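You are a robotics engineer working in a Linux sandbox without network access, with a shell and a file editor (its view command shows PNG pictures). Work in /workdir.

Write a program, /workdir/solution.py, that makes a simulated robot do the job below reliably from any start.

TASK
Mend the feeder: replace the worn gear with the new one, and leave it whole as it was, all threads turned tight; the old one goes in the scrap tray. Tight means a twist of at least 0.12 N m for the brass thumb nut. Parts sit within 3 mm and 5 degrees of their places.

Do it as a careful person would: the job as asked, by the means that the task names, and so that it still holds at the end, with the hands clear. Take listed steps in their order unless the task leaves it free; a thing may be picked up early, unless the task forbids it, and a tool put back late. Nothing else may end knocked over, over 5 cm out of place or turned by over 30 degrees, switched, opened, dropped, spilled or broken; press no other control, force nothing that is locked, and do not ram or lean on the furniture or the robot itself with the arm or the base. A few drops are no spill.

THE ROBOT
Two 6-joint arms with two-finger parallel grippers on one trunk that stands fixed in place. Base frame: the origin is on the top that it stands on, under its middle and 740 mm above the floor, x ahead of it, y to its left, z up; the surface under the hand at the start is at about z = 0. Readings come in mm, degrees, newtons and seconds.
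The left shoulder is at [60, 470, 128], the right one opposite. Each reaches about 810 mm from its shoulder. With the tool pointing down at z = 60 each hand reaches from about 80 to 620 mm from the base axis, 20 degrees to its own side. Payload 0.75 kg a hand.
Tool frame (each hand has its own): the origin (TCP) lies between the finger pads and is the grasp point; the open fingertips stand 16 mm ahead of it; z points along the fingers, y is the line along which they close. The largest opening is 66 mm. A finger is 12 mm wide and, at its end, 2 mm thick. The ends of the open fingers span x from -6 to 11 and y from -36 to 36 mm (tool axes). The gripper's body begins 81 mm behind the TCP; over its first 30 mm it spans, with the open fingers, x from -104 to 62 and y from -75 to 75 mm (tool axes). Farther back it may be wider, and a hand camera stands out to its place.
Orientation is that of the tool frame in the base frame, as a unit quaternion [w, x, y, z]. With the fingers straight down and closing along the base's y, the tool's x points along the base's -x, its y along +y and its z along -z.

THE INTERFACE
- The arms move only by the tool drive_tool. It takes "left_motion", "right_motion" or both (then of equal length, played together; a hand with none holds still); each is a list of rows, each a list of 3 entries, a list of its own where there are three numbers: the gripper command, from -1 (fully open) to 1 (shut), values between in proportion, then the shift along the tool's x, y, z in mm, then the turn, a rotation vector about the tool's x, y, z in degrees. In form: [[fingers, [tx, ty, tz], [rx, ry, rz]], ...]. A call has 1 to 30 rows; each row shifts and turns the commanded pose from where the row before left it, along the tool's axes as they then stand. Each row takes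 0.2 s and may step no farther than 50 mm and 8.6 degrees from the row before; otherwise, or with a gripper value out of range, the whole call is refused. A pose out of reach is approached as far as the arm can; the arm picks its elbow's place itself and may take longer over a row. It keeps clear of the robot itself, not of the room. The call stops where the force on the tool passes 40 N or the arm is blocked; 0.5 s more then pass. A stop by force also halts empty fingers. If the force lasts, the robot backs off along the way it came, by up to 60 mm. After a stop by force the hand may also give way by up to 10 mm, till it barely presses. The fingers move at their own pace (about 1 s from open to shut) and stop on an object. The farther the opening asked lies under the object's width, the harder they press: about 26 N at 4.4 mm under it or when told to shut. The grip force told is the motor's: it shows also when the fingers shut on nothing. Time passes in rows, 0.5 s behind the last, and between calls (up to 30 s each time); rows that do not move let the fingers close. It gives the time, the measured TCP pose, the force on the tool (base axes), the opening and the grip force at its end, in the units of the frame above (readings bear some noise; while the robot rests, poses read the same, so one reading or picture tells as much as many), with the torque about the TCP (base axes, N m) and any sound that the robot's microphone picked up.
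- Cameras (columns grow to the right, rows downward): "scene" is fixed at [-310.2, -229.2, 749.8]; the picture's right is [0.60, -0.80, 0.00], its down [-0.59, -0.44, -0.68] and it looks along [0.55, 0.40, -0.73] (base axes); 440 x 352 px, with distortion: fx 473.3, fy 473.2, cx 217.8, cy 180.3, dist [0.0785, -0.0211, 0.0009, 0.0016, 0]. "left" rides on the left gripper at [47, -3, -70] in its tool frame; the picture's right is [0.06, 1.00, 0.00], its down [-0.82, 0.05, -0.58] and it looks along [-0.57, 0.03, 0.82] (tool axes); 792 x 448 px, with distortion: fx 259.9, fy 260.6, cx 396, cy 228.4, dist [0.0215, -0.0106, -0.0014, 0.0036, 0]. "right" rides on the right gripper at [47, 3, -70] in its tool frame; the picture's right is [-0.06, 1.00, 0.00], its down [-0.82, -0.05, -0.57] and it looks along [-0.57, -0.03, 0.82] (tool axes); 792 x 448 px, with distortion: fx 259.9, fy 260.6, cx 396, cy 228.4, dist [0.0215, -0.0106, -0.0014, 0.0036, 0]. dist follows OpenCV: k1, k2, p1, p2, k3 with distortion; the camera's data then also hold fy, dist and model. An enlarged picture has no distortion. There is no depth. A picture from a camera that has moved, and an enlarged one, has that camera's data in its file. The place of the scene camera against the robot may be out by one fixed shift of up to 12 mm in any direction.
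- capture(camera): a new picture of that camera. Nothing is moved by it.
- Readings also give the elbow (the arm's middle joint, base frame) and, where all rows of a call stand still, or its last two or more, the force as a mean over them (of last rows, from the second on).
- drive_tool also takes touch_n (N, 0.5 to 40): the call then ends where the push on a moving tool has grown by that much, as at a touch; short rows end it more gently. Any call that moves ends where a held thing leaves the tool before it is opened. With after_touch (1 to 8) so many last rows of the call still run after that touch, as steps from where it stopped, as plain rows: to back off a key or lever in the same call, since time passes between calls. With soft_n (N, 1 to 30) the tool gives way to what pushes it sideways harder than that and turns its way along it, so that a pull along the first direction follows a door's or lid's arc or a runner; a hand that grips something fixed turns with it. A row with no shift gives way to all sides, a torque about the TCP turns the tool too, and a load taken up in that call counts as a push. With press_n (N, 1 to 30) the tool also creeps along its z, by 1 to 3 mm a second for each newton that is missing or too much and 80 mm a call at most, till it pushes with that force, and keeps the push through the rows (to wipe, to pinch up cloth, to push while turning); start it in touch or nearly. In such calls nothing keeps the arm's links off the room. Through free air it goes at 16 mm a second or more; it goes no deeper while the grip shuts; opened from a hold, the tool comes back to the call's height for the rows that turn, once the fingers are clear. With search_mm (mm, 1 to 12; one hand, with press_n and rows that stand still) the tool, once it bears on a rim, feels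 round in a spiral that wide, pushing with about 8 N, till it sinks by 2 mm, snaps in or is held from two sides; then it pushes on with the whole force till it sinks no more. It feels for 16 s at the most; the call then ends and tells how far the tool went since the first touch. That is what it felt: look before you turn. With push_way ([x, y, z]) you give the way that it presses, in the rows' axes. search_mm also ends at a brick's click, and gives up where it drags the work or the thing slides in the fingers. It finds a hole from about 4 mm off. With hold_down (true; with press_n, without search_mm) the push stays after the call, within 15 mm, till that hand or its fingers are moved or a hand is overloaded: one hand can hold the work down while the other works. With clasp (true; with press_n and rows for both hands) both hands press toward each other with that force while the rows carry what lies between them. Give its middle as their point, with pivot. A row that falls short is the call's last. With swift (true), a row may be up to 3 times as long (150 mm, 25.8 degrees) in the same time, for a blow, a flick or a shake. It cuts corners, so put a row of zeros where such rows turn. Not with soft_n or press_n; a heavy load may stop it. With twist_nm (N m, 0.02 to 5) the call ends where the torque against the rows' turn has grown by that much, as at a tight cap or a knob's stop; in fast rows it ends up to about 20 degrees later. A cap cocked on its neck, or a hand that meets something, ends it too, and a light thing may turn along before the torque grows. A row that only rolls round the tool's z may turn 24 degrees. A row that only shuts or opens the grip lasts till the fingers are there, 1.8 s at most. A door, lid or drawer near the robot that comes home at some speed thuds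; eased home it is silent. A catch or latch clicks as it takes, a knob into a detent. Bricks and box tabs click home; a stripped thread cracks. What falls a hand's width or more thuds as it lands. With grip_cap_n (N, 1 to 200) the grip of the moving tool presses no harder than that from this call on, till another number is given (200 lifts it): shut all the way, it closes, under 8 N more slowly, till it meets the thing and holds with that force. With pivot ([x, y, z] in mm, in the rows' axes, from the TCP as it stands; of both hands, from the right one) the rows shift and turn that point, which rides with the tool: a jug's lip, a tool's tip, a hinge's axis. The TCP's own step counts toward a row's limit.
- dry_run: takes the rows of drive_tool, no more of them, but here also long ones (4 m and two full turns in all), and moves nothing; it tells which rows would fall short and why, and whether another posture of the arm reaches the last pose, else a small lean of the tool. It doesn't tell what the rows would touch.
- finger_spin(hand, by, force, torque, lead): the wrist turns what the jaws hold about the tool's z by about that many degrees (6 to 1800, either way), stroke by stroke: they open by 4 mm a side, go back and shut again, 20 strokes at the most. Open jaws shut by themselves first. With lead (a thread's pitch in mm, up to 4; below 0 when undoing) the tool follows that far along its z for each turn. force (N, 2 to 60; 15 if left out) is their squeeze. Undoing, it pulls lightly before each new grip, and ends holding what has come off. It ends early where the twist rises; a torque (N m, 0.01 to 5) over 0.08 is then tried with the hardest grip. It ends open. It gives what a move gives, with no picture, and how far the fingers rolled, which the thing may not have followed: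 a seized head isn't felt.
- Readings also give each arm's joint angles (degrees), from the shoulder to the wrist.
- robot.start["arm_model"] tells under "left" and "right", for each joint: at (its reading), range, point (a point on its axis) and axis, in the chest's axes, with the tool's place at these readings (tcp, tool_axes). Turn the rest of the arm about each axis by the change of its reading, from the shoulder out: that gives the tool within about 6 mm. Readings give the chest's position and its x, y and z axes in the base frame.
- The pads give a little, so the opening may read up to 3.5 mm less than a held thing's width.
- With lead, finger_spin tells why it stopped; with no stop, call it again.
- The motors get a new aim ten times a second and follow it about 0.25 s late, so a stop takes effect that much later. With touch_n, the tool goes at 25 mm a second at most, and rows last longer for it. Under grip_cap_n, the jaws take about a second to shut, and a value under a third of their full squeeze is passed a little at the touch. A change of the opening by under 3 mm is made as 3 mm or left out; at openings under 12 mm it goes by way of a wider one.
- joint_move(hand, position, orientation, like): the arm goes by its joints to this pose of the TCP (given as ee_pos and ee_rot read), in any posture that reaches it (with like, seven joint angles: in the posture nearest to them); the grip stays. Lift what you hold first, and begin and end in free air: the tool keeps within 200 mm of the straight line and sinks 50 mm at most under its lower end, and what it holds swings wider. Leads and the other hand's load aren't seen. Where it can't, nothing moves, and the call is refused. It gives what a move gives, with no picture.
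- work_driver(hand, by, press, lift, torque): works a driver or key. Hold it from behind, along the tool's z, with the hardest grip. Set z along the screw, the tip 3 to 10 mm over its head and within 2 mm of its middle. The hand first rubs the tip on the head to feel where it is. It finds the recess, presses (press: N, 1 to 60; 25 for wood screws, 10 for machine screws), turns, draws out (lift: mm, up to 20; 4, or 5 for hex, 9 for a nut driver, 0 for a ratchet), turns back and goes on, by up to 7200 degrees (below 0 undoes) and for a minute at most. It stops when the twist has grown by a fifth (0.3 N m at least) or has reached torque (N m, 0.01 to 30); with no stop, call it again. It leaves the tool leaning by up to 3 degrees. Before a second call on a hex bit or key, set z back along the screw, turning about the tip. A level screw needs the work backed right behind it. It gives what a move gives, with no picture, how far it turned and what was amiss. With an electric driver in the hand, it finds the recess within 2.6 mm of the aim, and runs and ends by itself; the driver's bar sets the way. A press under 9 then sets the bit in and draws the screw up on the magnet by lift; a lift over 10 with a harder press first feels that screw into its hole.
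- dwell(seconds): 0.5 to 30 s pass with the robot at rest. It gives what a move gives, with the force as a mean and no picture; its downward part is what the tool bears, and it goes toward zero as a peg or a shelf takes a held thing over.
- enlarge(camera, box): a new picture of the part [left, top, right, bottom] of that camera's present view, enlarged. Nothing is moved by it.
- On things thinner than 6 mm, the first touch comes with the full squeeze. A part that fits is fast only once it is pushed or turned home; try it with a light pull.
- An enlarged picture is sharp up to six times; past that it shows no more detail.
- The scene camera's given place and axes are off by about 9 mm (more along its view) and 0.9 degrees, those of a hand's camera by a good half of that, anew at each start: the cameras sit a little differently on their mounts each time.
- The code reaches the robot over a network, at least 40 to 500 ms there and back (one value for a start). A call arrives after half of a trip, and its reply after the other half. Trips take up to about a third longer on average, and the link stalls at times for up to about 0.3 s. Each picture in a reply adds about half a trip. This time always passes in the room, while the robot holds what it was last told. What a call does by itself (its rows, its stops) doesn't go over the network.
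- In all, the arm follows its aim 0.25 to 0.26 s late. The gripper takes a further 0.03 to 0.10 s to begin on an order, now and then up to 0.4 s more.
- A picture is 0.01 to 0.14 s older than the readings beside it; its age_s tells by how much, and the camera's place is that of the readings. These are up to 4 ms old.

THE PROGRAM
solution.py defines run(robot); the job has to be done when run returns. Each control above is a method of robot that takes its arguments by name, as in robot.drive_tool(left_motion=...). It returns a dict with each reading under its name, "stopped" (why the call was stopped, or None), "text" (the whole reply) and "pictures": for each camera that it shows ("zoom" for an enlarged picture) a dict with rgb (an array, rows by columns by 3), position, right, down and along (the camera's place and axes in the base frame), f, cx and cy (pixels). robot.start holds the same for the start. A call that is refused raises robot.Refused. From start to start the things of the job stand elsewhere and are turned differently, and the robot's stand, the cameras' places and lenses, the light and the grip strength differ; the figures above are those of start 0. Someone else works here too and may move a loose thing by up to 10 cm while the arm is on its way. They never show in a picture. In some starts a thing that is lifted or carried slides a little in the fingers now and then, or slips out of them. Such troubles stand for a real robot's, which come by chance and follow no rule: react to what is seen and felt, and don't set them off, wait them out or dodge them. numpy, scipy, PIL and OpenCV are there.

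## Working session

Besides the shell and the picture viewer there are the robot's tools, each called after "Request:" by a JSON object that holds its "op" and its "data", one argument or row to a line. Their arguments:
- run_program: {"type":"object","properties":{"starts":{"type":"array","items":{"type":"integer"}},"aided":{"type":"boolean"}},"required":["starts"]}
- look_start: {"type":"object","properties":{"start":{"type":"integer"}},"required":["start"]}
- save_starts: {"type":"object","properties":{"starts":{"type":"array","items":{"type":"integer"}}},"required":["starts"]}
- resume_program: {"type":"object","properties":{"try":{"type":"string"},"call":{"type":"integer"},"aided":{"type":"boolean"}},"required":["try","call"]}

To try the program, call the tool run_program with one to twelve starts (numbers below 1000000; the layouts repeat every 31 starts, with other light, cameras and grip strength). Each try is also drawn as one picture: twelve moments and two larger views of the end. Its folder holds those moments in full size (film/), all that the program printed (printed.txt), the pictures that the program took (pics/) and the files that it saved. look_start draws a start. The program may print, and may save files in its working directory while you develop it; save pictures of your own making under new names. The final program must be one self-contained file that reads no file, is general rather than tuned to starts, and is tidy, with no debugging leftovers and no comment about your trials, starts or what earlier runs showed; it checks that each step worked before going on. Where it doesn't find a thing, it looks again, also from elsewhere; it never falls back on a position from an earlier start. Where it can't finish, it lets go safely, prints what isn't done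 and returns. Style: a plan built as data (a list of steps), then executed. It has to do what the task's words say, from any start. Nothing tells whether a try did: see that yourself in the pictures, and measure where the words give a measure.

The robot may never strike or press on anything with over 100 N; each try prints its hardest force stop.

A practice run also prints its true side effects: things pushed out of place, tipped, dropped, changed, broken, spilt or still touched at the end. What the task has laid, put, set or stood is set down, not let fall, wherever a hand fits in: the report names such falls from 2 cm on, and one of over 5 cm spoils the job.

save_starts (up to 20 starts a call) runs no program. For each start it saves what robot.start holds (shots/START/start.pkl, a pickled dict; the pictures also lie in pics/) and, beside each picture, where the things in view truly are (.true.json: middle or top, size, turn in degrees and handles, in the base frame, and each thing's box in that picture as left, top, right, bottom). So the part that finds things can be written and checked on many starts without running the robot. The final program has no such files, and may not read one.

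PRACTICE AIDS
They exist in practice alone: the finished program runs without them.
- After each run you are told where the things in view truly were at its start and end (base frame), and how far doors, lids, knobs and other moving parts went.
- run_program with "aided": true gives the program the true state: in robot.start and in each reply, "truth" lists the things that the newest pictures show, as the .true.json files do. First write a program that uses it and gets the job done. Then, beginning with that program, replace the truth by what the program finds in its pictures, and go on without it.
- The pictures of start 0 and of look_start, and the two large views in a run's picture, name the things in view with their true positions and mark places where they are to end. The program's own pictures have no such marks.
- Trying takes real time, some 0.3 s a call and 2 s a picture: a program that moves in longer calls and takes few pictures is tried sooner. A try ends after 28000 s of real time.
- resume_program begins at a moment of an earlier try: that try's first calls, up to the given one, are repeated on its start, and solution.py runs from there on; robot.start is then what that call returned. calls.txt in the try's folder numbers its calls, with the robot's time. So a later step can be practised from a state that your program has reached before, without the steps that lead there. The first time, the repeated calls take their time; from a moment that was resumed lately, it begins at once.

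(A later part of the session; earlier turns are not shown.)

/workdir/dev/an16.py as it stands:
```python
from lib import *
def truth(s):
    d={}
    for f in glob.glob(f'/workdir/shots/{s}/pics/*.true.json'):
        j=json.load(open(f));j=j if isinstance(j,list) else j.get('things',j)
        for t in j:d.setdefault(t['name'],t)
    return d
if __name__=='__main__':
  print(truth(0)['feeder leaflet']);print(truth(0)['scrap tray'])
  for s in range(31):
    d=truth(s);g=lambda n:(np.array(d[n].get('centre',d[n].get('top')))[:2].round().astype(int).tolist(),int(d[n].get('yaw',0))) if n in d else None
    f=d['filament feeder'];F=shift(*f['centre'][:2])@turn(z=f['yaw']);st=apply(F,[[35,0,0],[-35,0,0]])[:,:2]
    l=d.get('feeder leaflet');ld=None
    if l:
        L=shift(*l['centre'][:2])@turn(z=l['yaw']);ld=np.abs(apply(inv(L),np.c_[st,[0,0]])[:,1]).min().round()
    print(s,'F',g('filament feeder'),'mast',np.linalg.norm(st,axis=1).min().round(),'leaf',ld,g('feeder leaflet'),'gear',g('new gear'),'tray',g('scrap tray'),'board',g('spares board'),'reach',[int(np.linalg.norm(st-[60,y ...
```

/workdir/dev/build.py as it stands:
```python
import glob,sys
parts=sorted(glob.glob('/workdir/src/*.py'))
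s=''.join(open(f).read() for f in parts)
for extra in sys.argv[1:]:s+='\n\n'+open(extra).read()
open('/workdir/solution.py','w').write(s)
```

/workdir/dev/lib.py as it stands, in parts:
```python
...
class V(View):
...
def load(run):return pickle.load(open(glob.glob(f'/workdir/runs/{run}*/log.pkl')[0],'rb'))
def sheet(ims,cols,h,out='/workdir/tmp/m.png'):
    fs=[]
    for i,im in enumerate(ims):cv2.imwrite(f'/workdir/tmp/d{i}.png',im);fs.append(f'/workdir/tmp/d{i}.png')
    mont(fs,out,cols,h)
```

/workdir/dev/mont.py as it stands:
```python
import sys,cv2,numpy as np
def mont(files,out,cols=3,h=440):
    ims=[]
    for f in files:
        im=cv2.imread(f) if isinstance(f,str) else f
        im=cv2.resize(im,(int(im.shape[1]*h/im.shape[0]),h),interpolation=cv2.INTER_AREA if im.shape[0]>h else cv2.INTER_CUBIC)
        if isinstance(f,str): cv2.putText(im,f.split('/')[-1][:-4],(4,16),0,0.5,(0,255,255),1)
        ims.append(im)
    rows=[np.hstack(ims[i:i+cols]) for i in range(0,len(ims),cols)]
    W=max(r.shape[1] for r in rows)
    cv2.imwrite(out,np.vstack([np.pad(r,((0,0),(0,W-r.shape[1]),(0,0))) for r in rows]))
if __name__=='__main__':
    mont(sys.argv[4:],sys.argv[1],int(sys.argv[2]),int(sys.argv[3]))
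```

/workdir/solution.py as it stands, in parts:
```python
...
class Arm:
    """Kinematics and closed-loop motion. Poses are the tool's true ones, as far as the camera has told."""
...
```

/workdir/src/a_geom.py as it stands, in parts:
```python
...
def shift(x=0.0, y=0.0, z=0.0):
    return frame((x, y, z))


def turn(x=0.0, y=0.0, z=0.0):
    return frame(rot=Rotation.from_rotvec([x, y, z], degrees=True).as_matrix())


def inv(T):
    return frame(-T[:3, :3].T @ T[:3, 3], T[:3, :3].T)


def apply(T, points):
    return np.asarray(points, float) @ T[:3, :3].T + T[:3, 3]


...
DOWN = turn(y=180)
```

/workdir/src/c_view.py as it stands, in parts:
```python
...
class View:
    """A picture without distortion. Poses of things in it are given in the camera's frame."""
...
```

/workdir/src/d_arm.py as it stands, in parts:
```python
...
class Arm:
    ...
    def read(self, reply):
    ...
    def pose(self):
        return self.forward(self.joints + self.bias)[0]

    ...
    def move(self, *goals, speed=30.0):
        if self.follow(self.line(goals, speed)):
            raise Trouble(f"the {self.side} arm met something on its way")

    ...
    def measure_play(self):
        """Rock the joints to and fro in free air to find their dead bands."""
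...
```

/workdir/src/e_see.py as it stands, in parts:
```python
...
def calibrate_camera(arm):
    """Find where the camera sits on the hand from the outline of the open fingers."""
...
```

View /workdir/tmp/m.png

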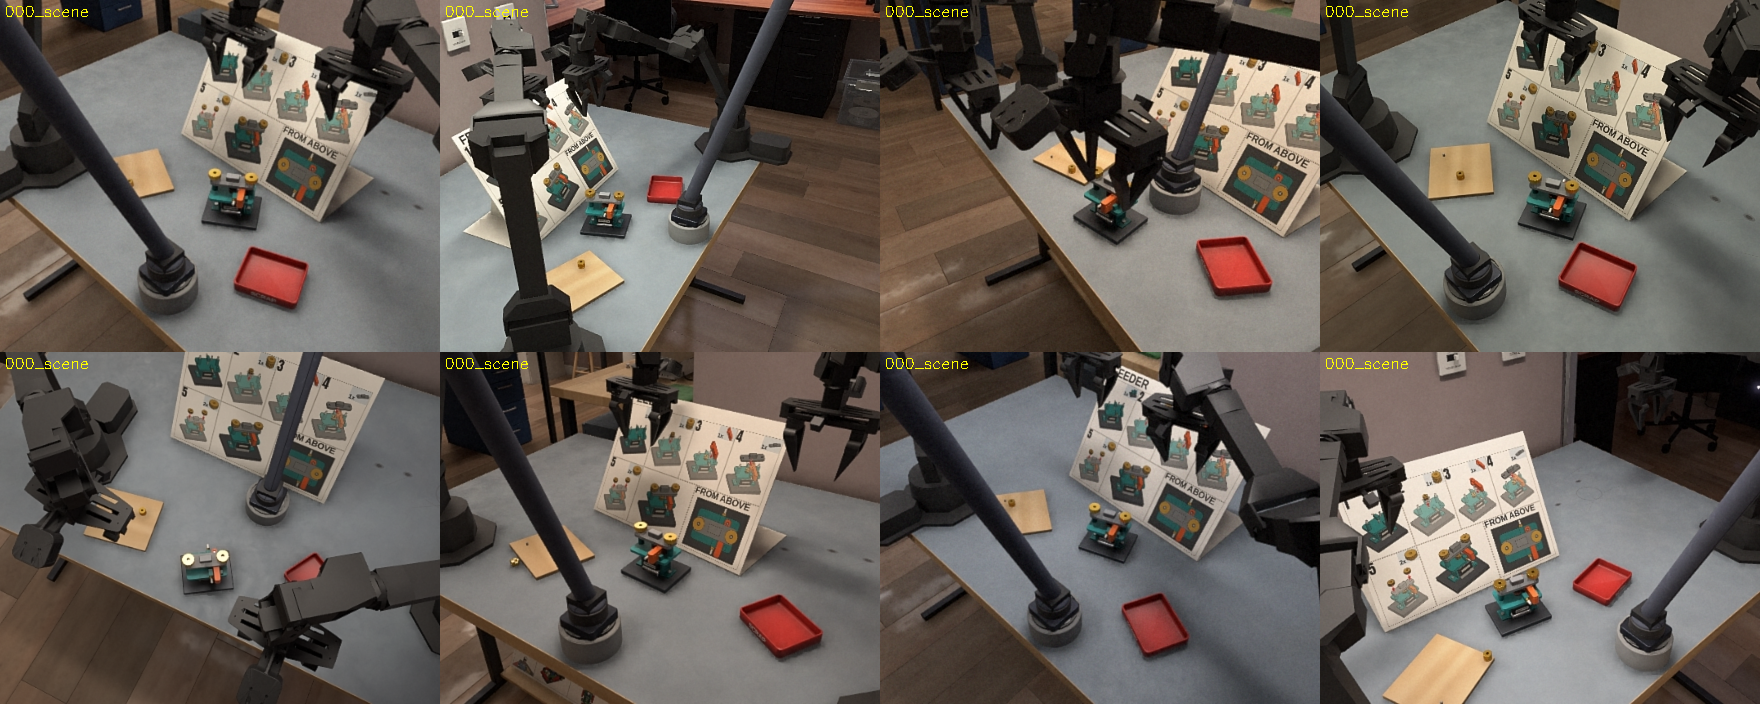

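```bash
cd /workdir; cat > dev/x4.py <<'E'
import pickle,time
np.set_printoptions(precision=2,suppress=True,linewidth=200)
LOG=[]
def keep(arm,v,tag,**k):
    LOG.append(dict(tag=tag,h=arm.side,rgb=cv2.imencode('.png',v.rgb)[1],f=v.f,c=v.centre,cam=arm.camera,pose=arm.pose,w=arm.opening,joints=arm.joints,**k))
def run(robot):
  try:
    arms=[Arm(robot,s) for s in('left','right')]
    for a in arms:
        a.move(shift(z=max(0,305-a.pose[2,3]))@a.pose,shift(200,400*a.sign,305)@DOWN)
        a.measure_play();calibrate_camera(a)
    for a in arms:
        for x,y in((60,260),(140,130)):
            a.move(shift(x,y*a.sign,300)@DOWN)
            r=robot.enlarge(camera=a.side,box=[198,0,594,224]);a.read(r) if 'left_ee_pos' in r else print('no readings',list(r))
            keep(a,View(r['pictures']['zoom']),'survey')
        a.move(shift(200,400*a.sign,305)@DOWN)
    print(r['text'][:1500])
  finally:
    pickle.dump(LOG,open('log.pkl','wb'))
E
python3 dev/build.py dev/x4.py
```

```text
(no output)
```

Request:
{"op": "run_program", "data": {
  "starts": [0,1,7,9,11,13,17,23,24,26,27,29]
}}

```text
start 0: the program crashed; ended at 11 s after 7 calls; force stops 0; side effects: none; picture: runs/017_start0/film.png
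truly, at the start (base frame, mm): filament feeder middle [137.0, 63.0, 46.0], turned -133.0 degrees; new gear middle [195.0, 219.0, 7.0], turned -144.0 degrees; idler lever middle [120.0, 58.0, 68.0], turned -133.0 degrees; feeder cover middle [137.0, 63.0, 89.0], turned -133.0 degrees; brass thumb nut middle [161.0, 88.0, 93.0], turned -133.0 degrees; brass thumb nut middle [113.0, 37.0, 93.0], turned -133.0 degrees; scrap tray top [149.0, -116.0, 4.0], turned -88.0 degrees; feeder leaflet middle [392.0, 122.0, 133.0], turned -108.0 degrees; scrap tray middle [149.0, -116.0, 11.0], turned -88.0 degrees; spares board middle [77.0, 272.0, 8.0], turned -100.0 degrees
truly, at the end (base frame, mm): filament feeder middle [137.0, 63.0, 46.0], turned -133.0 degrees; new gear middle [195.0, 219.0, 7.0], turned -144.0 degrees; idler lever middle [120.0, 58.0, 68.0], turned -133.0 degrees; feeder cover middle [137.0, 63.0, 89.0], turned -133.0 degrees; brass thumb nut middle [161.0, 88.0, 93.0], turned -133.0 degrees; brass thumb nut middle [113.0, 37.0, 93.0], turned -133.0 degrees; scrap tray top [149.0, -116.0, 4.0], turned -88.0 degrees; feeder leaflet middle [392.0, 122.0, 133.0], turned -108.0 degrees; scrap tray middle [149.0, -116.0, 11.0], turned -88.0 degrees; spares board middle [77.0, 272.0, 8.0], turned -100.0 degrees
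play [0.05 0.27 0.35 0.21 0.25 0.05]
calib 0.9931633473811711 [ 1.74  0.08 -3.25 -0.39  0.18  0.  ]
Traceback (most recent call last):
  File "solution.py", line 717, in run
    a.move(shift(z=max(0,305-a.pose[2,3]))@a.pose,shift(200,400*a.sign,305)@DOWN)
    ~~~~~~^^^^^^^^^^^^^^^^^^^^^^^^^^^^^^^^^^^^^^^^^^^^^^^^^^^^^^^^^^^^^^^^^^^^^^^
  File "solution.py", line 569, in move
    if self.follow(self.line(goals, speed)):
                   ~~~~~~~~~^^^^^^^^^^^^^^
  File "solution.py", line 556, in line
    raise Trouble("a place is out of reach")
<run_path>.Trouble: a place is out of reach

start 1: the program crashed; ended at 0 s after 0 calls; force stops 0; side effects: none; picture: runs/017_start1/film.png
truly, at the start (base frame, mm): filament feeder middle [132.0, -17.0, 46.0], turned -110.0 degrees; new gear middle [99.0, 177.0, 16.0], turned -93.0 degrees; idler lever middle [118.0, -28.0, 68.0], turned -110.0 degrees; feeder cover middle [132.0, -17.0, 89.0], turned -110.0 degrees; brass thumb nut middle [144.0, 16.0, 93.0], turned -110.0 degrees; brass thumb nut middle [119.0, -50.0, 93.0], turned -110.0 degrees; worn gear middle [132.0, -17.0, 65.0], turned -110.0 degrees; scrap tray top [40.0, -172.0, 4.0], turned -102.0 degrees; feeder leaflet middle [322.0, 67.0, 133.0], turned -89.0 degrees; scrap tray middle [40.0, -172.0, 11.0], turned -102.0 degrees; spares board middle [82.0, 224.0, 8.0], turned -64.0 degrees
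truly, at the end (base frame, mm): filament feeder middle [132.0, -17.0, 46.0], turned -110.0 degrees; new gear middle [99.0, 177.0, 16.0], turned -93.0 degrees; idler lever middle [118.0, -28.0, 68.0], turned -110.0 degrees; feeder cover middle [132.0, -17.0, 89.0], turned -110.0 degrees; brass thumb nut middle [144.0, 16.0, 93.0], turned -110.0 degrees; brass thumb nut middle [119.0, -50.0, 93.0], turned -110.0 degrees; worn gear middle [132.0, -17.0, 65.0], turned -110.0 degrees; scrap tray top [40.0, -172.0, 4.0], turned -102.0 degrees; feeder leaflet middle [322.0, 67.0, 133.0], turned -89.0 degrees; scrap tray middle [40.0, -172.0, 11.0], turned -102.0 degrees; spares board middle [82.0, 224.0, 8.0], turned -64.0 degrees
Traceback (most recent call last):
  File "solution.py", line 717, in run
    a.move(shift(z=max(0,305-a.pose[2,3]))@a.pose,shift(200,400*a.sign,305)@DOWN)
    ~~~~~~^^^^^^^^^^^^^^^^^^^^^^^^^^^^^^^^^^^^^^^^^^^^^^^^^^^^^^^^^^^^^^^^^^^^^^^
  File "solution.py", line 569, in move
    if self.follow(self.line(goals, speed)):
                   ~~~~~~~~~^^^^^^^^^^^^^^
  File "solution.py", line 556, in line
    raise Trouble("a place is out of reach")
<run_path>.Trouble: a place is out of reach

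start 7: the program crashed; ended at 10 s after 7 calls; force stops 0; side effects: none; picture: runs/017_start7/film.png
truly, at the start (base frame, mm): filament feeder middle [144.0, -11.0, 46.0], turned 106.0 degrees; new gear middle [132.0, -181.0, 16.0], turned 99.0 degrees; idler lever middle [149.0, 5.0, 68.0], turned 106.0 degrees; feeder cover middle [144.0, -11.0, 89.0], turned 106.0 degrees; brass thumb nut middle [154.0, -45.0, 93.0], turned 106.0 degrees; worn gear middle [144.0, -11.0, 65.0], turned 106.0 degrees; scrap tray top [43.0, 197.0, 4.0], turned 65.0 degrees; scrap tray middle [43.0, 197.0, 11.0], turned 65.0 degrees; spares board middle [95.0, -223.0, 8.0], turned 110.0 degrees
truly, at the end (base frame, mm): filament feeder middle [144.0, -11.0, 46.0], turned 106.0 degrees; new gear middle [132.0, -181.0, 16.0], turned 99.0 degrees; idler lever middle [149.0, 5.0, 68.0], turned 106.0 degrees; feeder cover middle [144.0, -11.0, 89.0], turned 106.0 degrees; brass thumb nut middle [154.0, -45.0, 93.0], turned 106.0 degrees; brass thumb nut middle [135.0, 22.0, 93.0], turned 106.0 degrees; worn gear middle [144.0, -11.0, 65.0], turned 106.0 degrees; scrap tray top [43.0, 197.0, 4.0], turned 65.0 degrees; spares board middle [95.0, -223.0, 8.0], turned 110.0 degrees; scrap tray middle [43.0, 197.0, 11.0], turned 65.0 degrees
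play [0.05 0.19 0.42 0.29 0.18 0.05]
calib 1.0 [-1.4  -0.35  2.34 -0.21  0.11 -0.53]
Traceback (most recent call last):
  File "solution.py", line 717, in run
    a.move(shift(z=max(0,305-a.pose[2,3]))@a.pose,shift(200,400*a.sign,305)@DOWN)
    ~~~~~~^^^^^^^^^^^^^^^^^^^^^^^^^^^^^^^^^^^^^^^^^^^^^^^^^^^^^^^^^^^^^^^^^^^^^^^
  File "solution.py", line 569, in move
    if self.follow(self.line(goals, speed)):
                   ~~~~~~~~~^^^^^^^^^^^^^^
  File "solution.py", line 556, in line
    raise Trouble("a place is out of reach")
<run_path>.Trouble: a place is out of reach

start 9: the program ran to its end; ended at 42 s after 24 calls; force stops 0; side effects: none; picture: runs/017_start9/film.png
truly, at the start (base frame, mm): filament feeder middle [140.0, 45.0, 46.0], turned 52.0 degrees; new gear middle [50.0, -155.0, 16.0], turned 154.0 degrees; idler lever middle [156.0, 51.0, 68.0], turned 52.0 degrees; feeder cover middle [140.0, 45.0, 89.0], turned 52.0 degrees; brass thumb nut middle [118.0, 18.0, 93.0], turned 52.0 degrees; brass thumb nut middle [161.0, 72.0, 93.0], turned 52.0 degrees; scrap tray top [73.0, 203.0, 4.0], turned 93.0 degrees; scrap tray middle [73.0, 203.0, 11.0], turned 93.0 degrees
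truly, at the end (base frame, mm): filament feeder middle [140.0, 45.0, 46.0], turned 52.0 degrees; new gear middle [50.0, -155.0, 16.0], turned 154.0 degrees; idler lever middle [156.0, 51.0, 68.0], turned 52.0 degrees; feeder cover middle [140.0, 45.0, 89.0], turned 52.0 degrees; brass thumb nut middle [118.0, 18.0, 93.0], turned 52.0 degrees; brass thumb nut middle [161.0, 72.0, 93.0], turned 52.0 degrees; worn gear middle [140.0, 45.0, 65.0], turned 52.0 degrees; scrap tray top [73.0, 203.0, 4.0], turned 93.0 degrees; scrap tray middle [73.0, 203.0, 11.0], turned 93.0 degrees; spares board middle [118.0, -166.0, 8.0], turned 106.0 degrees
play [0.05 0.28 0.41 0.22 0.25 0.05]
calib 1.0 [-1.63 -3.28 -2.8   0.   -0.28  0.24]
play [0.11 0.13 0.32 0.16 0.11 0.25]
calib 0.9959146050602931 [ 5.02  4.19 -7.1   0.03  0.37  0.27]
no readings ['stopped', 'text', '2.02 times; it has an f, cx and cy of its own', 'pictures']
no readings ['stopped', 'text', '2.02 times; it has an f, cx and cy of its own', 'pictures']
no readings ['stopped', 'text', '2.02 times; it has an f, cx and cy of its own', 'pictures']
no readings ['stopped', 'text', '2.02 times; it has an f, cx and cy of its own', 'pictures']
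2.02 times; it has an f, cx and cy of its own

start 11: the program ran to its end; ended at 36 s after 24 calls; force stops 0; side effects: none; picture: runs/017_start11/film.png
truly, at the start (base frame, mm): filament feeder middle [161.0, 48.0, 46.0], turned -22.0 degrees; new gear middle [172.0, 332.0, 16.0], turned 104.0 degrees; idler lever middle [172.0, 34.0, 68.0], turned -22.0 degrees; feeder cover middle [161.0, 48.0, 89.0], turned -22.0 degrees; brass thumb nut middle [129.0, 61.0, 93.0], turned -22.0 degrees; brass thumb nut middle [194.0, 34.0, 93.0], turned -22.0 degrees; worn gear middle [161.0, 48.0, 65.0], turned -22.0 degrees; scrap tray top [133.0, -155.0, 4.0], turned -94.0 degrees; feeder leaflet middle [409.0, 133.0, 133.0], turned -74.0 degrees; scrap tray middle [133.0, -155.0, 11.0], turned -94.0 degrees; spares board middle [135.0, 265.0, 8.0], turned -72.0 degrees
truly, at the end (base frame, mm): filament feeder middle [161.0, 48.0, 46.0], turned -22.0 degrees; new gear middle [172.0, 332.0, 16.0], turned 104.0 degrees; idler lever middle [172.0, 34.0, 68.0], turned -22.0 degrees; feeder cover middle [161.0, 48.0, 89.0], turned -22.0 degrees; brass thumb nut middle [129.0, 61.0, 93.0], turned -22.0 degrees; brass thumb nut middle [194.0, 34.0, 93.0], turned -22.0 degrees; worn gear middle [161.0, 48.0, 65.0], turned -22.0 degrees; scrap tray top [133.0, -155.0, 4.0], turned -94.0 degrees; spares board middle [135.0, 265.0, 8.0], turned -72.0 degrees; scrap tray middle [133.0, -155.0, 11.0], turned -94.0 degrees; feeder leaflet middle [409.0, 133.0, 133.0], turned -74.0 degrees
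play [0.05 0.19 0.38 0.23 0.13 0.05]
calib 1.0 [-4.37 -3.38  4.73  0.15  0.25 -0.1 ]
play [0.05 0.23 0.44 0.13 0.23 0.05]
calib 1.0 [-2.51 -3.53  0.96  0.14  0.24  0.35]
no readings ['stopped', 'text', '2.02 times; it has an f, cx and cy of its own', 'pictures']
no readings ['stopped', 'text', '2.02 times; it has an f, cx and cy of its own', 'pictures']
no readings ['stopped', 'text', '2.02 times; it has an f, cx and cy of its own', 'pictures']
no readings ['stopped', 'text', '2.02 times; it has an f, cx and cy of its own', 'pictures']
2.02 times; it has an f, cx and cy of its own

start 13: the program ran to its end; ended at 32 s after 24 calls; force stops 0; side effects: none; picture: runs/017_start13/film.png
truly, at the start (base frame, mm): filament feeder middle [130.0, -53.0, 46.0], turned -13.0 degrees; new gear middle [195.0, 209.0, 16.0], turned 23.0 degrees; idler lever middle [143.0, -66.0, 68.0], turned -13.0 degrees; feeder cover middle [130.0, -53.0, 89.0], turned -13.0 degrees; brass thumb nut middle [96.0, -46.0, 93.0], turned -13.0 degrees; brass thumb nut middle [164.0, -61.0, 93.0], turned -13.0 degrees; scrap tray top [157.0, -241.0, 4.0], turned -105.0 degrees; scrap tray middle [157.0, -241.0, 11.0], turned -105.0 degrees; feeder leaflet middle [393.0, -27.0, 133.0], turned -86.0 degrees
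truly, at the end (base frame, mm): filament feeder middle [130.0, -53.0, 46.0], turned -13.0 degrees; new gear middle [195.0, 209.0, 16.0], turned 23.0 degrees; idler lever middle [143.0, -66.0, 68.0], turned -13.0 degrees; feeder cover middle [130.0, -53.0, 89.0], turned -13.0 degrees; brass thumb nut middle [96.0, -46.0, 93.0], turned -13.0 degrees; brass thumb nut middle [164.0, -61.0, 93.0], turned -13.0 degrees; scrap tray top [157.0, -241.0, 4.0], turned -105.0 degrees; scrap tray middle [157.0, -241.0, 11.0], turned -105.0 degrees; spares board middle [122.0, 227.0, 8.0], turned -61.0 degrees
play [0.05 0.25 0.51 0.2  0.31 0.05]
calib 1.0 [-1.22 -1.86 -3.52 -0.04 -0.19  0.08]
play [0.23 0.33 0.5  0.17 0.33 0.17]
calib 0.9676079633932134 [-5.11  5.04 10.71 -0.33  0.1  -0.08]
no readings ['stopped', 'text', '2.02 times; it has an f, cx and cy of its own', 'pictures']
no readings ['stopped', 'text', '2.02 times; it has an f, cx and cy of its own', 'pictures']
no readings ['stopped', 'text', '2.02 times; it has an f, cx and cy of its own', 'pictures']
no readings ['stopped', 'text', '2.02 times; it has an f, cx and cy of its own', 'pictures']
2.02 times; it has an f, cx and cy of its own

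start 17: the program ran to its end; ended at 36 s after 24 calls; force stops 0; side effects: none; picture: runs/017_start17/film.png
truly, at the start (base frame, mm): filament feeder middle [209.0, -55.0, 46.0], turned 122.0 degrees; new gear middle [142.0, -254.0, 16.0], turned -51.0 degrees; idler lever middle [209.0, -38.0, 68.0], turned 122.0 degrees; feeder cover middle [209.0, -55.0, 89.0], turned 122.0 degrees; brass thumb nut middle [227.0, -85.0, 93.0], turned 122.0 degrees; brass thumb nut middle [190.0, -26.0, 93.0], turned 122.0 degrees; scrap tray middle [132.0, 168.0, 11.0], turned 59.0 degrees; spares board middle [172.0, -288.0, 8.0], turned 99.0 degrees
truly, at the end (base frame, mm): filament feeder middle [209.0, -55.0, 46.0], turned 122.0 degrees; new gear middle [142.0, -254.0, 16.0], turned -51.0 degrees; idler lever middle [209.0, -38.0, 68.0], turned 122.0 degrees; feeder cover middle [209.0, -55.0, 89.0], turned 122.0 degrees; brass thumb nut middle [227.0, -85.0, 93.0], turned 122.0 degrees; brass thumb nut middle [190.0, -26.0, 93.0], turned 122.0 degrees; worn gear middle [209.0, -55.0, 65.0], turned 122.0 degrees; scrap tray top [132.0, 168.0, 4.0], turned 59.0 degrees; spares board middle [172.0, -288.0, 8.0], turned 99.0 degrees; scrap tray middle [132.0, 168.0, 11.0], turned 59.0 degrees
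play [0.05 0.3  0.41 0.12 0.17 0.05]
calib 1.0 [-4.43 -1.51  1.93  0.02 -0.03 -0.27]
play [0.05 0.24 0.34 0.14 0.24 0.05]
calib 1.0 [1.7  0.7  0.96 0.07 0.27 0.2 ]
no readings ['stopped', 'text', '2.02 times; it has an f, cx and cy of its own', 'pictures']
no readings ['stopped', 'text', '2.02 times; it has an f, cx and cy of its own', 'pictures']
no readings ['stopped', 'text', '2.02 times; it has an f, cx and cy of its own', 'pictures']
no readings ['stopped', 'text', '2.02 times; it has an f, cx and cy of its own', 'pictures']
2.02 times; it has an f, cx and cy of its own

start 23: the program ran to its end; ended at 40 s after 24 calls; force stops 0; side effects: none; picture: runs/017_start23/film.png
truly, at the start (base frame, mm): filament feeder middle [211.0, 14.0, 46.0], turned -93.0 degrees; new gear middle [79.0, 273.0, 8.0], turned -111.0 degrees; idler lever middle [202.0, -1.0, 68.0], turned -93.0 degrees; feeder cover middle [211.0, 14.0, 89.0], turned -93.0 degrees; brass thumb nut middle [214.0, 49.0, 93.0], turned -93.0 degrees; brass thumb nut middle [209.0, -21.0, 93.0], turned -93.0 degrees; worn gear middle [211.0, 14.0, 65.0], turned -93.0 degrees; scrap tray top [192.0, -247.0, 4.0], turned -121.0 degrees; feeder leaflet middle [409.0, 65.0, 133.0], turned -97.0 degrees; scrap tray middle [192.0, -247.0, 11.0], turned -121.0 degrees; spares board middle [153.0, 244.0, 8.0], turned -112.0 degrees
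truly, at the end (base frame, mm): filament feeder middle [211.0, 14.0, 46.0], turned -93.0 degrees; new gear middle [79.0, 273.0, 8.0], turned -111.0 degrees; idler lever middle [202.0, -1.0, 68.0], turned -93.0 degrees; feeder cover middle [211.0, 14.0, 89.0], turned -93.0 degrees; brass thumb nut middle [214.0, 49.0, 93.0], turned -93.0 degrees; brass thumb nut middle [209.0, -21.0, 93.0], turned -93.0 degrees; worn gear middle [211.0, 14.0, 65.0], turned -93.0 degrees; scrap tray top [192.0, -247.0, 4.0], turned -121.0 degrees; scrap tray middle [192.0, -247.0, 11.0], turned -121.0 degrees; spares board middle [153.0, 244.0, 8.0], turned -112.0 degrees
play [0.05 0.36 0.34 0.2  0.21 0.05]
calib 0.9962559225153149 [ 1.54 -4.22  0.82 -0.35  0.01 -0.13]
play [0.05 0.29 0.48 0.28 0.21 0.05]
calib 1.0 [ 6.73 -3.56 -4.8   0.03  0.02  0.32]
no readings ['stopped', 'text', '2.02 times; it has an f, cx and cy of its own', 'pictures']
no readings ['stopped', 'text', '2.02 times; it has an f, cx and cy of its own', 'pictures']
no readings ['stopped', 'text', '2.02 times; it has an f, cx and cy of its own', 'pictures']
no readings ['stopped', 'text', '2.02 times; it has an f, cx and cy of its own', 'pictures']
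2.02 times; it has an f, cx and cy of its own

start 24: the program crashed; ended at 10 s after 7 calls; force stops 0; side effects: none; picture: runs/017_start24/film.png
truly, at the start (base frame, mm): filament feeder middle [130.0, -21.0, 46.0], turned 51.0 degrees; new gear middle [46.0, -248.0, 16.0], turned 102.0 degrees; idler lever middle [146.0, -15.0, 68.0], turned 51.0 degrees; feeder cover middle [130.0, -21.0, 89.0], turned 51.0 degrees; brass thumb nut middle [108.0, -48.0, 93.0], turned 51.0 degrees; brass thumb nut middle [152.0, 7.0, 93.0], turned 51.0 degrees; spares board middle [95.0, -219.0, 8.0], turned 101.0 degrees; scrap tray middle [-1.0, 200.0, 11.0], turned 77.0 degrees
truly, at the end (base frame, mm): filament feeder middle [130.0, -21.0, 46.0], turned 51.0 degrees; new gear middle [46.0, -248.0, 16.0], turned 102.0 degrees; idler lever middle [146.0, -15.0, 68.0], turned 51.0 degrees; feeder cover middle [130.0, -21.0, 89.0], turned 51.0 degrees; brass thumb nut middle [108.0, -48.0, 93.0], turned 51.0 degrees; brass thumb nut middle [152.0, 7.0, 93.0], turned 51.0 degrees; spares board middle [95.0, -219.0, 8.0], turned 101.0 degrees; scrap tray middle [-1.0, 200.0, 11.0], turned 77.0 degrees
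play [0.05 0.32 0.47 0.26 0.19 0.05]
calib 1.0 [-5.66  4.45  5.95 -0.24 -0.19 -0.15]
Traceback (most recent call last):
  File "solution.py", line 717, in run
    a.move(shift(z=max(0,305-a.pose[2,3]))@a.pose,shift(200,400*a.sign,305)@DOWN)
    ~~~~~~^^^^^^^^^^^^^^^^^^^^^^^^^^^^^^^^^^^^^^^^^^^^^^^^^^^^^^^^^^^^^^^^^^^^^^^
  File "solution.py", line 569, in move
    if self.follow(self.line(goals, speed)):
                   ~~~~~~~~~^^^^^^^^^^^^^^
  File "solution.py", line 556, in line
    raise Trouble("a place is out of reach")
<run_path>.Trouble: a place is out of reach

start 26: the program ran to its end; ended at 41 s after 24 calls; force stops 0; side effects: none; picture: runs/017_start26/film.png
truly, at the start (base frame, mm): filament feeder middle [139.0, 38.0, 46.0], turned 114.0 degrees; new gear middle [10.0, -208.0, 16.0], turned 49.0 degrees; idler lever middle [141.0, 55.0, 68.0], turned 114.0 degrees; feeder cover middle [139.0, 38.0, 89.0], turned 114.0 degrees; brass thumb nut middle [153.0, 6.0, 93.0], turned 114.0 degrees; brass thumb nut middle [125.0, 70.0, 93.0], turned 114.0 degrees; scrap tray top [2.0, 200.0, 4.0], turned 66.0 degrees
truly, at the end (base frame, mm): filament feeder middle [139.0, 38.0, 46.0], turned 114.0 degrees; new gear middle [10.0, -208.0, 16.0], turned 49.0 degrees; idler lever middle [141.0, 55.0, 68.0], turned 114.0 degrees; feeder cover middle [139.0, 38.0, 89.0], turned 114.0 degrees; brass thumb nut middle [153.0, 6.0, 93.0], turned 114.0 degrees; brass thumb nut middle [125.0, 70.0, 93.0], turned 114.0 degrees; worn gear middle [139.0, 38.0, 65.0], turned 114.0 degrees; scrap tray top [2.0, 200.0, 4.0], turned 66.0 degrees; scrap tray middle [2.0, 200.0, 11.0], turned 66.0 degrees; spares board middle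 [7.0, -156.0, 8.0], turned 100.0 degrees
play [0.09 0.27 0.4  0.13 0.25 0.05]
calib 1.0 [ 3.29 -1.41 -3.62  0.02 -0.03 -0.23]
play [0.13 0.21 0.32 0.13 0.07 0.08]
calib 0.9852475873875918 [-6.4   0.16  6.1  -0.24  0.06  0.14]
no readings ['stopped', 'text', '2.02 times; it has an f, cx and cy of its own', 'pictures']
no readings ['stopped', 'text', '2.02 times; it has an f, cx and cy of its own', 'pictures']
no readings ['stopped', 'text', '2.02 times; it has an f, cx and cy of its own', 'pictures']
no readings ['stopped', 'text', '2.02 times; it has an f, cx and cy of its own', 'pictures']
2.02 times; it has an f, cx and cy of its own

start 27: the program crashed; ended at 11 s after 7 calls; force stops 0; side effects: none; picture: runs/017_start27/film.png
truly, at the start (base frame, mm): filament feeder middle [226.0, 68.0, 46.0], turned -71.0 degrees; new gear middle [155.0, 321.0, 16.0], turned 159.0 degrees; idler lever middle [223.0, 51.0, 68.0], turned -71.0 degrees; feeder cover middle [226.0, 68.0, 89.0], turned -71.0 degrees; brass thumb nut middle [215.0, 101.0, 93.0], turned -71.0 degrees; brass thumb nut middle [238.0, 35.0, 93.0], turned -71.0 degrees; worn gear middle [226.0, 68.0, 65.0], turned -71.0 degrees; scrap tray top [123.0, -139.0, 4.0], turned -116.0 degrees; feeder leaflet middle [424.0, 96.0, 133.0], turned -93.0 degrees; scrap tray middle [123.0, -139.0, 11.0], turned -116.0 degrees; spares board middle [155.0, 288.0, 8.0], turned -125.0 degrees
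truly, at the end (base frame, mm): filament feeder middle [226.0, 68.0, 46.0], turned -71.0 degrees; new gear middle [155.0, 321.0, 16.0], turned 159.0 degrees; idler lever middle [223.0, 51.0, 68.0], turned -71.0 degrees; feeder cover middle [226.0, 68.0, 89.0], turned -71.0 degrees; brass thumb nut middle [215.0, 101.0, 93.0], turned -71.0 degrees; brass thumb nut middle [238.0, 35.0, 93.0], turned -71.0 degrees; worn gear middle [226.0, 68.0, 65.0], turned -71.0 degrees; scrap tray top [123.0, -139.0, 4.0], turned -116.0 degrees; feeder leaflet middle [424.0, 96.0, 133.0], turned -93.0 degrees; scrap tray middle [123.0, -139.0, 11.0], turned -116.0 degrees; spares board middle [155.0, 288.0, 8.0], turned -125.0 degrees
play [0.05 0.15 0.39 0.31 0.21 0.05]
calib 0.9963863104625665 [-2.62  2.5  -1.52 -0.12  0.29 -0.15]
Traceback (most recent call last):
  File "solution.py", line 717, in run
    a.move(shift(z=max(0,305-a.pose[2,3]))@a.pose,shift(200,400*a.sign,305)@DOWN)
    ~~~~~~^^^^^^^^^^^^^^^^^^^^^^^^^^^^^^^^^^^^^^^^^^^^^^^^^^^^^^^^^^^^^^^^^^^^^^^
  File "solution.py", line 569, in move
    if self.follow(self.line(goals, speed)):
                   ~~~~~~~~~^^^^^^^^^^^^^^
  File "solution.py", line 556, in line
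    raise Trouble("a place is out of reach")
<run_path>.Trouble: a place is out of reach

start 29: the program ran to its end; ended at 33 s after 24 calls; force stops 0; side effects: none; picture: runs/017_start29/film.png
truly, at the start (base frame, mm): filament feeder middle [222.0, 121.0, 46.0], turned -103.0 degrees; new gear middle [165.0, 236.0, 16.0], turned 12.0 degrees; idler lever middle [210.0, 108.0, 68.0], turned -103.0 degrees; feeder cover middle [222.0, 121.0, 89.0], turned -103.0 degrees; brass thumb nut middle [230.0, 155.0, 93.0], turned -103.0 degrees; brass thumb nut middle [214.0, 87.0, 93.0], turned -103.0 degrees; worn gear middle [222.0, 121.0, 65.0], turned -103.0 degrees; scrap tray top [170.0, -75.0, 4.0], turned -78.0 degrees; spares board middle [189.0, 319.0, 8.0], turned -67.0 degrees; feeder leaflet middle [422.0, 128.0, 133.0], turned -96.0 degrees
truly, at the end (base frame, mm): filament feeder middle [222.0, 121.0, 46.0], turned -103.0 degrees; new gear middle [165.0, 236.0, 16.0], turned 12.0 degrees; idler lever middle [210.0, 108.0, 68.0], turned -103.0 degrees; feeder cover middle [222.0, 121.0, 89.0], turned -103.0 degrees; brass thumb nut middle [230.0, 155.0, 93.0], turned -103.0 degrees; brass thumb nut middle [214.0, 87.0, 93.0], turned -103.0 degrees; worn gear middle [222.0, 121.0, 65.0], turned -103.0 degrees; scrap tray top [170.0, -75.0, 4.0], turned -78.0 degrees; spares board middle [189.0, 319.0, 8.0], turned -67.0 degrees; feeder leaflet middle [422.0, 128.0, 133.0], turned -96.0 degrees; scrap tray middle [170.0, -75.0, 11.0], turned -78.0 degrees
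play [0.05 0.1  0.31 0.21 0.14 0.05]
calib 0.99324140050443 [-0.74  3.51 -3.   -0.42  0.31  0.1 ]
play [0.11 0.15 0.3  0.15 0.23 0.09]
calib 0.9910990900674311 [-1.31 -1.92  0.63 -0.16 -0.05  0.04]
no readings ['stopped', 'text', '2.02 times; it has an f, cx and cy of its own', 'pictures']
no readings ['stopped', 'text', '2.02 times; it has an f, cx and cy of its own', 'pictures']
no readings ['stopped', 'text', '2.02 times; it has an f, cx and cy of its own', 'pictures']
no readings ['stopped', 'text', '2.02 times; it has an f, cx and cy of its own', 'pictures']
2.02 times; it has an f, cx and cy of its own
```

```bash
cd /workdir; cat > dev/an17.py <<'E'
from lib import *
from an16 import truth
ims=[]
for s in (9,11,13,17,23,26,29):
    L=load(f'017_start{s}');ims+=[V(e).rgb[:,:,::-1] for e in L]
sheet(ims,4,250)
for s in range(36):
    st=pickle.load(open(f'shots/{s}/start.pkl','rb'));d=truth(s);l=d.get('feeder leaflet')
    if l:
        L=shift(*l['centre'][:2])@turn(z=l['yaw'])
        print(s,[(np.round(st[k+'_ee_pos']).astype(int).tolist(),apply(inv(L),st[k+'_ee_pos']).round().astype(int).tolist()) for k in('left','right')])
E
python3 dev/an17.py
```

```text
0 [([386, 278, 231], [-147, -54, 231]), ([350, -44, 229], [170, 12, 229])]
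1 [([288, -1, 228], [67, -35, 228]), ([304, -286, 295], [353, -24, 295])]
2 [([343, 82, 229], [-179, -35, 229]), ([305, -287, 298], [183, -111, 298])]
3 [([324, 138, 230], [-33, -93, 230]), ([335, -108, 230], [211, -65, 230])]
4 [([287, 206, 280], [-179, -76, 280]), ([285, -43, 275], [70, -87, 275])]
5 [([337, 102, 230], [60, -29, 230]), ([351, -226, 231], [382, 36, 231])]
6 [([295, 196, 291], [-167, -97, 291]), ([286, -40, 269], [69, -111, 269])]
10 [([325, 137, 230], [20, -101, 230]), ([322, -143, 230], [297, -143, 230])]
11 [([312, 164, 230], [-57, -84, 230]), ([329, -127, 230], [228, -148, 230])]
12 [([320, 148, 230], [-17, -76, 230]), ([322, -145, 230], [277, -79, 230])]
13 [([397, 471, 302], [-497, 39, 302]), ([323, -382, 307], [349, -95, 307])]
14 [([321, 146, 230], [-79, -94, 230]), ([321, -146, 231], [213, -84, 231])]
16 [([397, 471, 282], [-469, -198, 282]), ([267, -388, 287], [382, -27, 287])]
18 [([337, 247, 268], [-56, -95, 268]), ([348, -58, 229], [244, -41, 229])]
19 [([288, 12, 228], [-6, -82, 228]), ([334, -389, 302], [397, -64, 302])]
20 [([310, 169, 231], [-11, -95, 231]), ([341, -90, 229], [248, -73, 229])]
21 [([316, 157, 230], [-183, -94, 230]), ([330, -124, 230], [97, -60, 230])]
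23 [([330, 122, 230], [-47, -85, 230]), ([354, -222, 230], [291, -20, 230])]
27 [([342, 241, 260], [-141, -90, 260]), ([285, -43, 254], [146, -131, 254])]
29 [([302, 350, 270], [-208, -143, 270]), ([396, -471, 204], [598, 36, 204])]
30 [([395, 470, 204], [-535, 21, 203]), ([292, -301, 336], [229, -123, 336])]
31 [([368, 331, 287], [-191, -87, 287]), ([287, -28, 229], [175, -53, 229])]
32 [([288, 6, 229], [61, -35, 229]), ([354, -268, 256], [335, 26, 256])]
33 [([351, 38, 228], [-135, -31, 228]), ([404, -274, 230], [181, -11, 230])]
34 [([309, 170, 231], [-65, -111, 231]), ([337, -104, 230], [207, -64, 229])]
35 [([345, 235, 231], [-206, -18, 231]), ([339, -97, 230], [126, -35, 230])]
```

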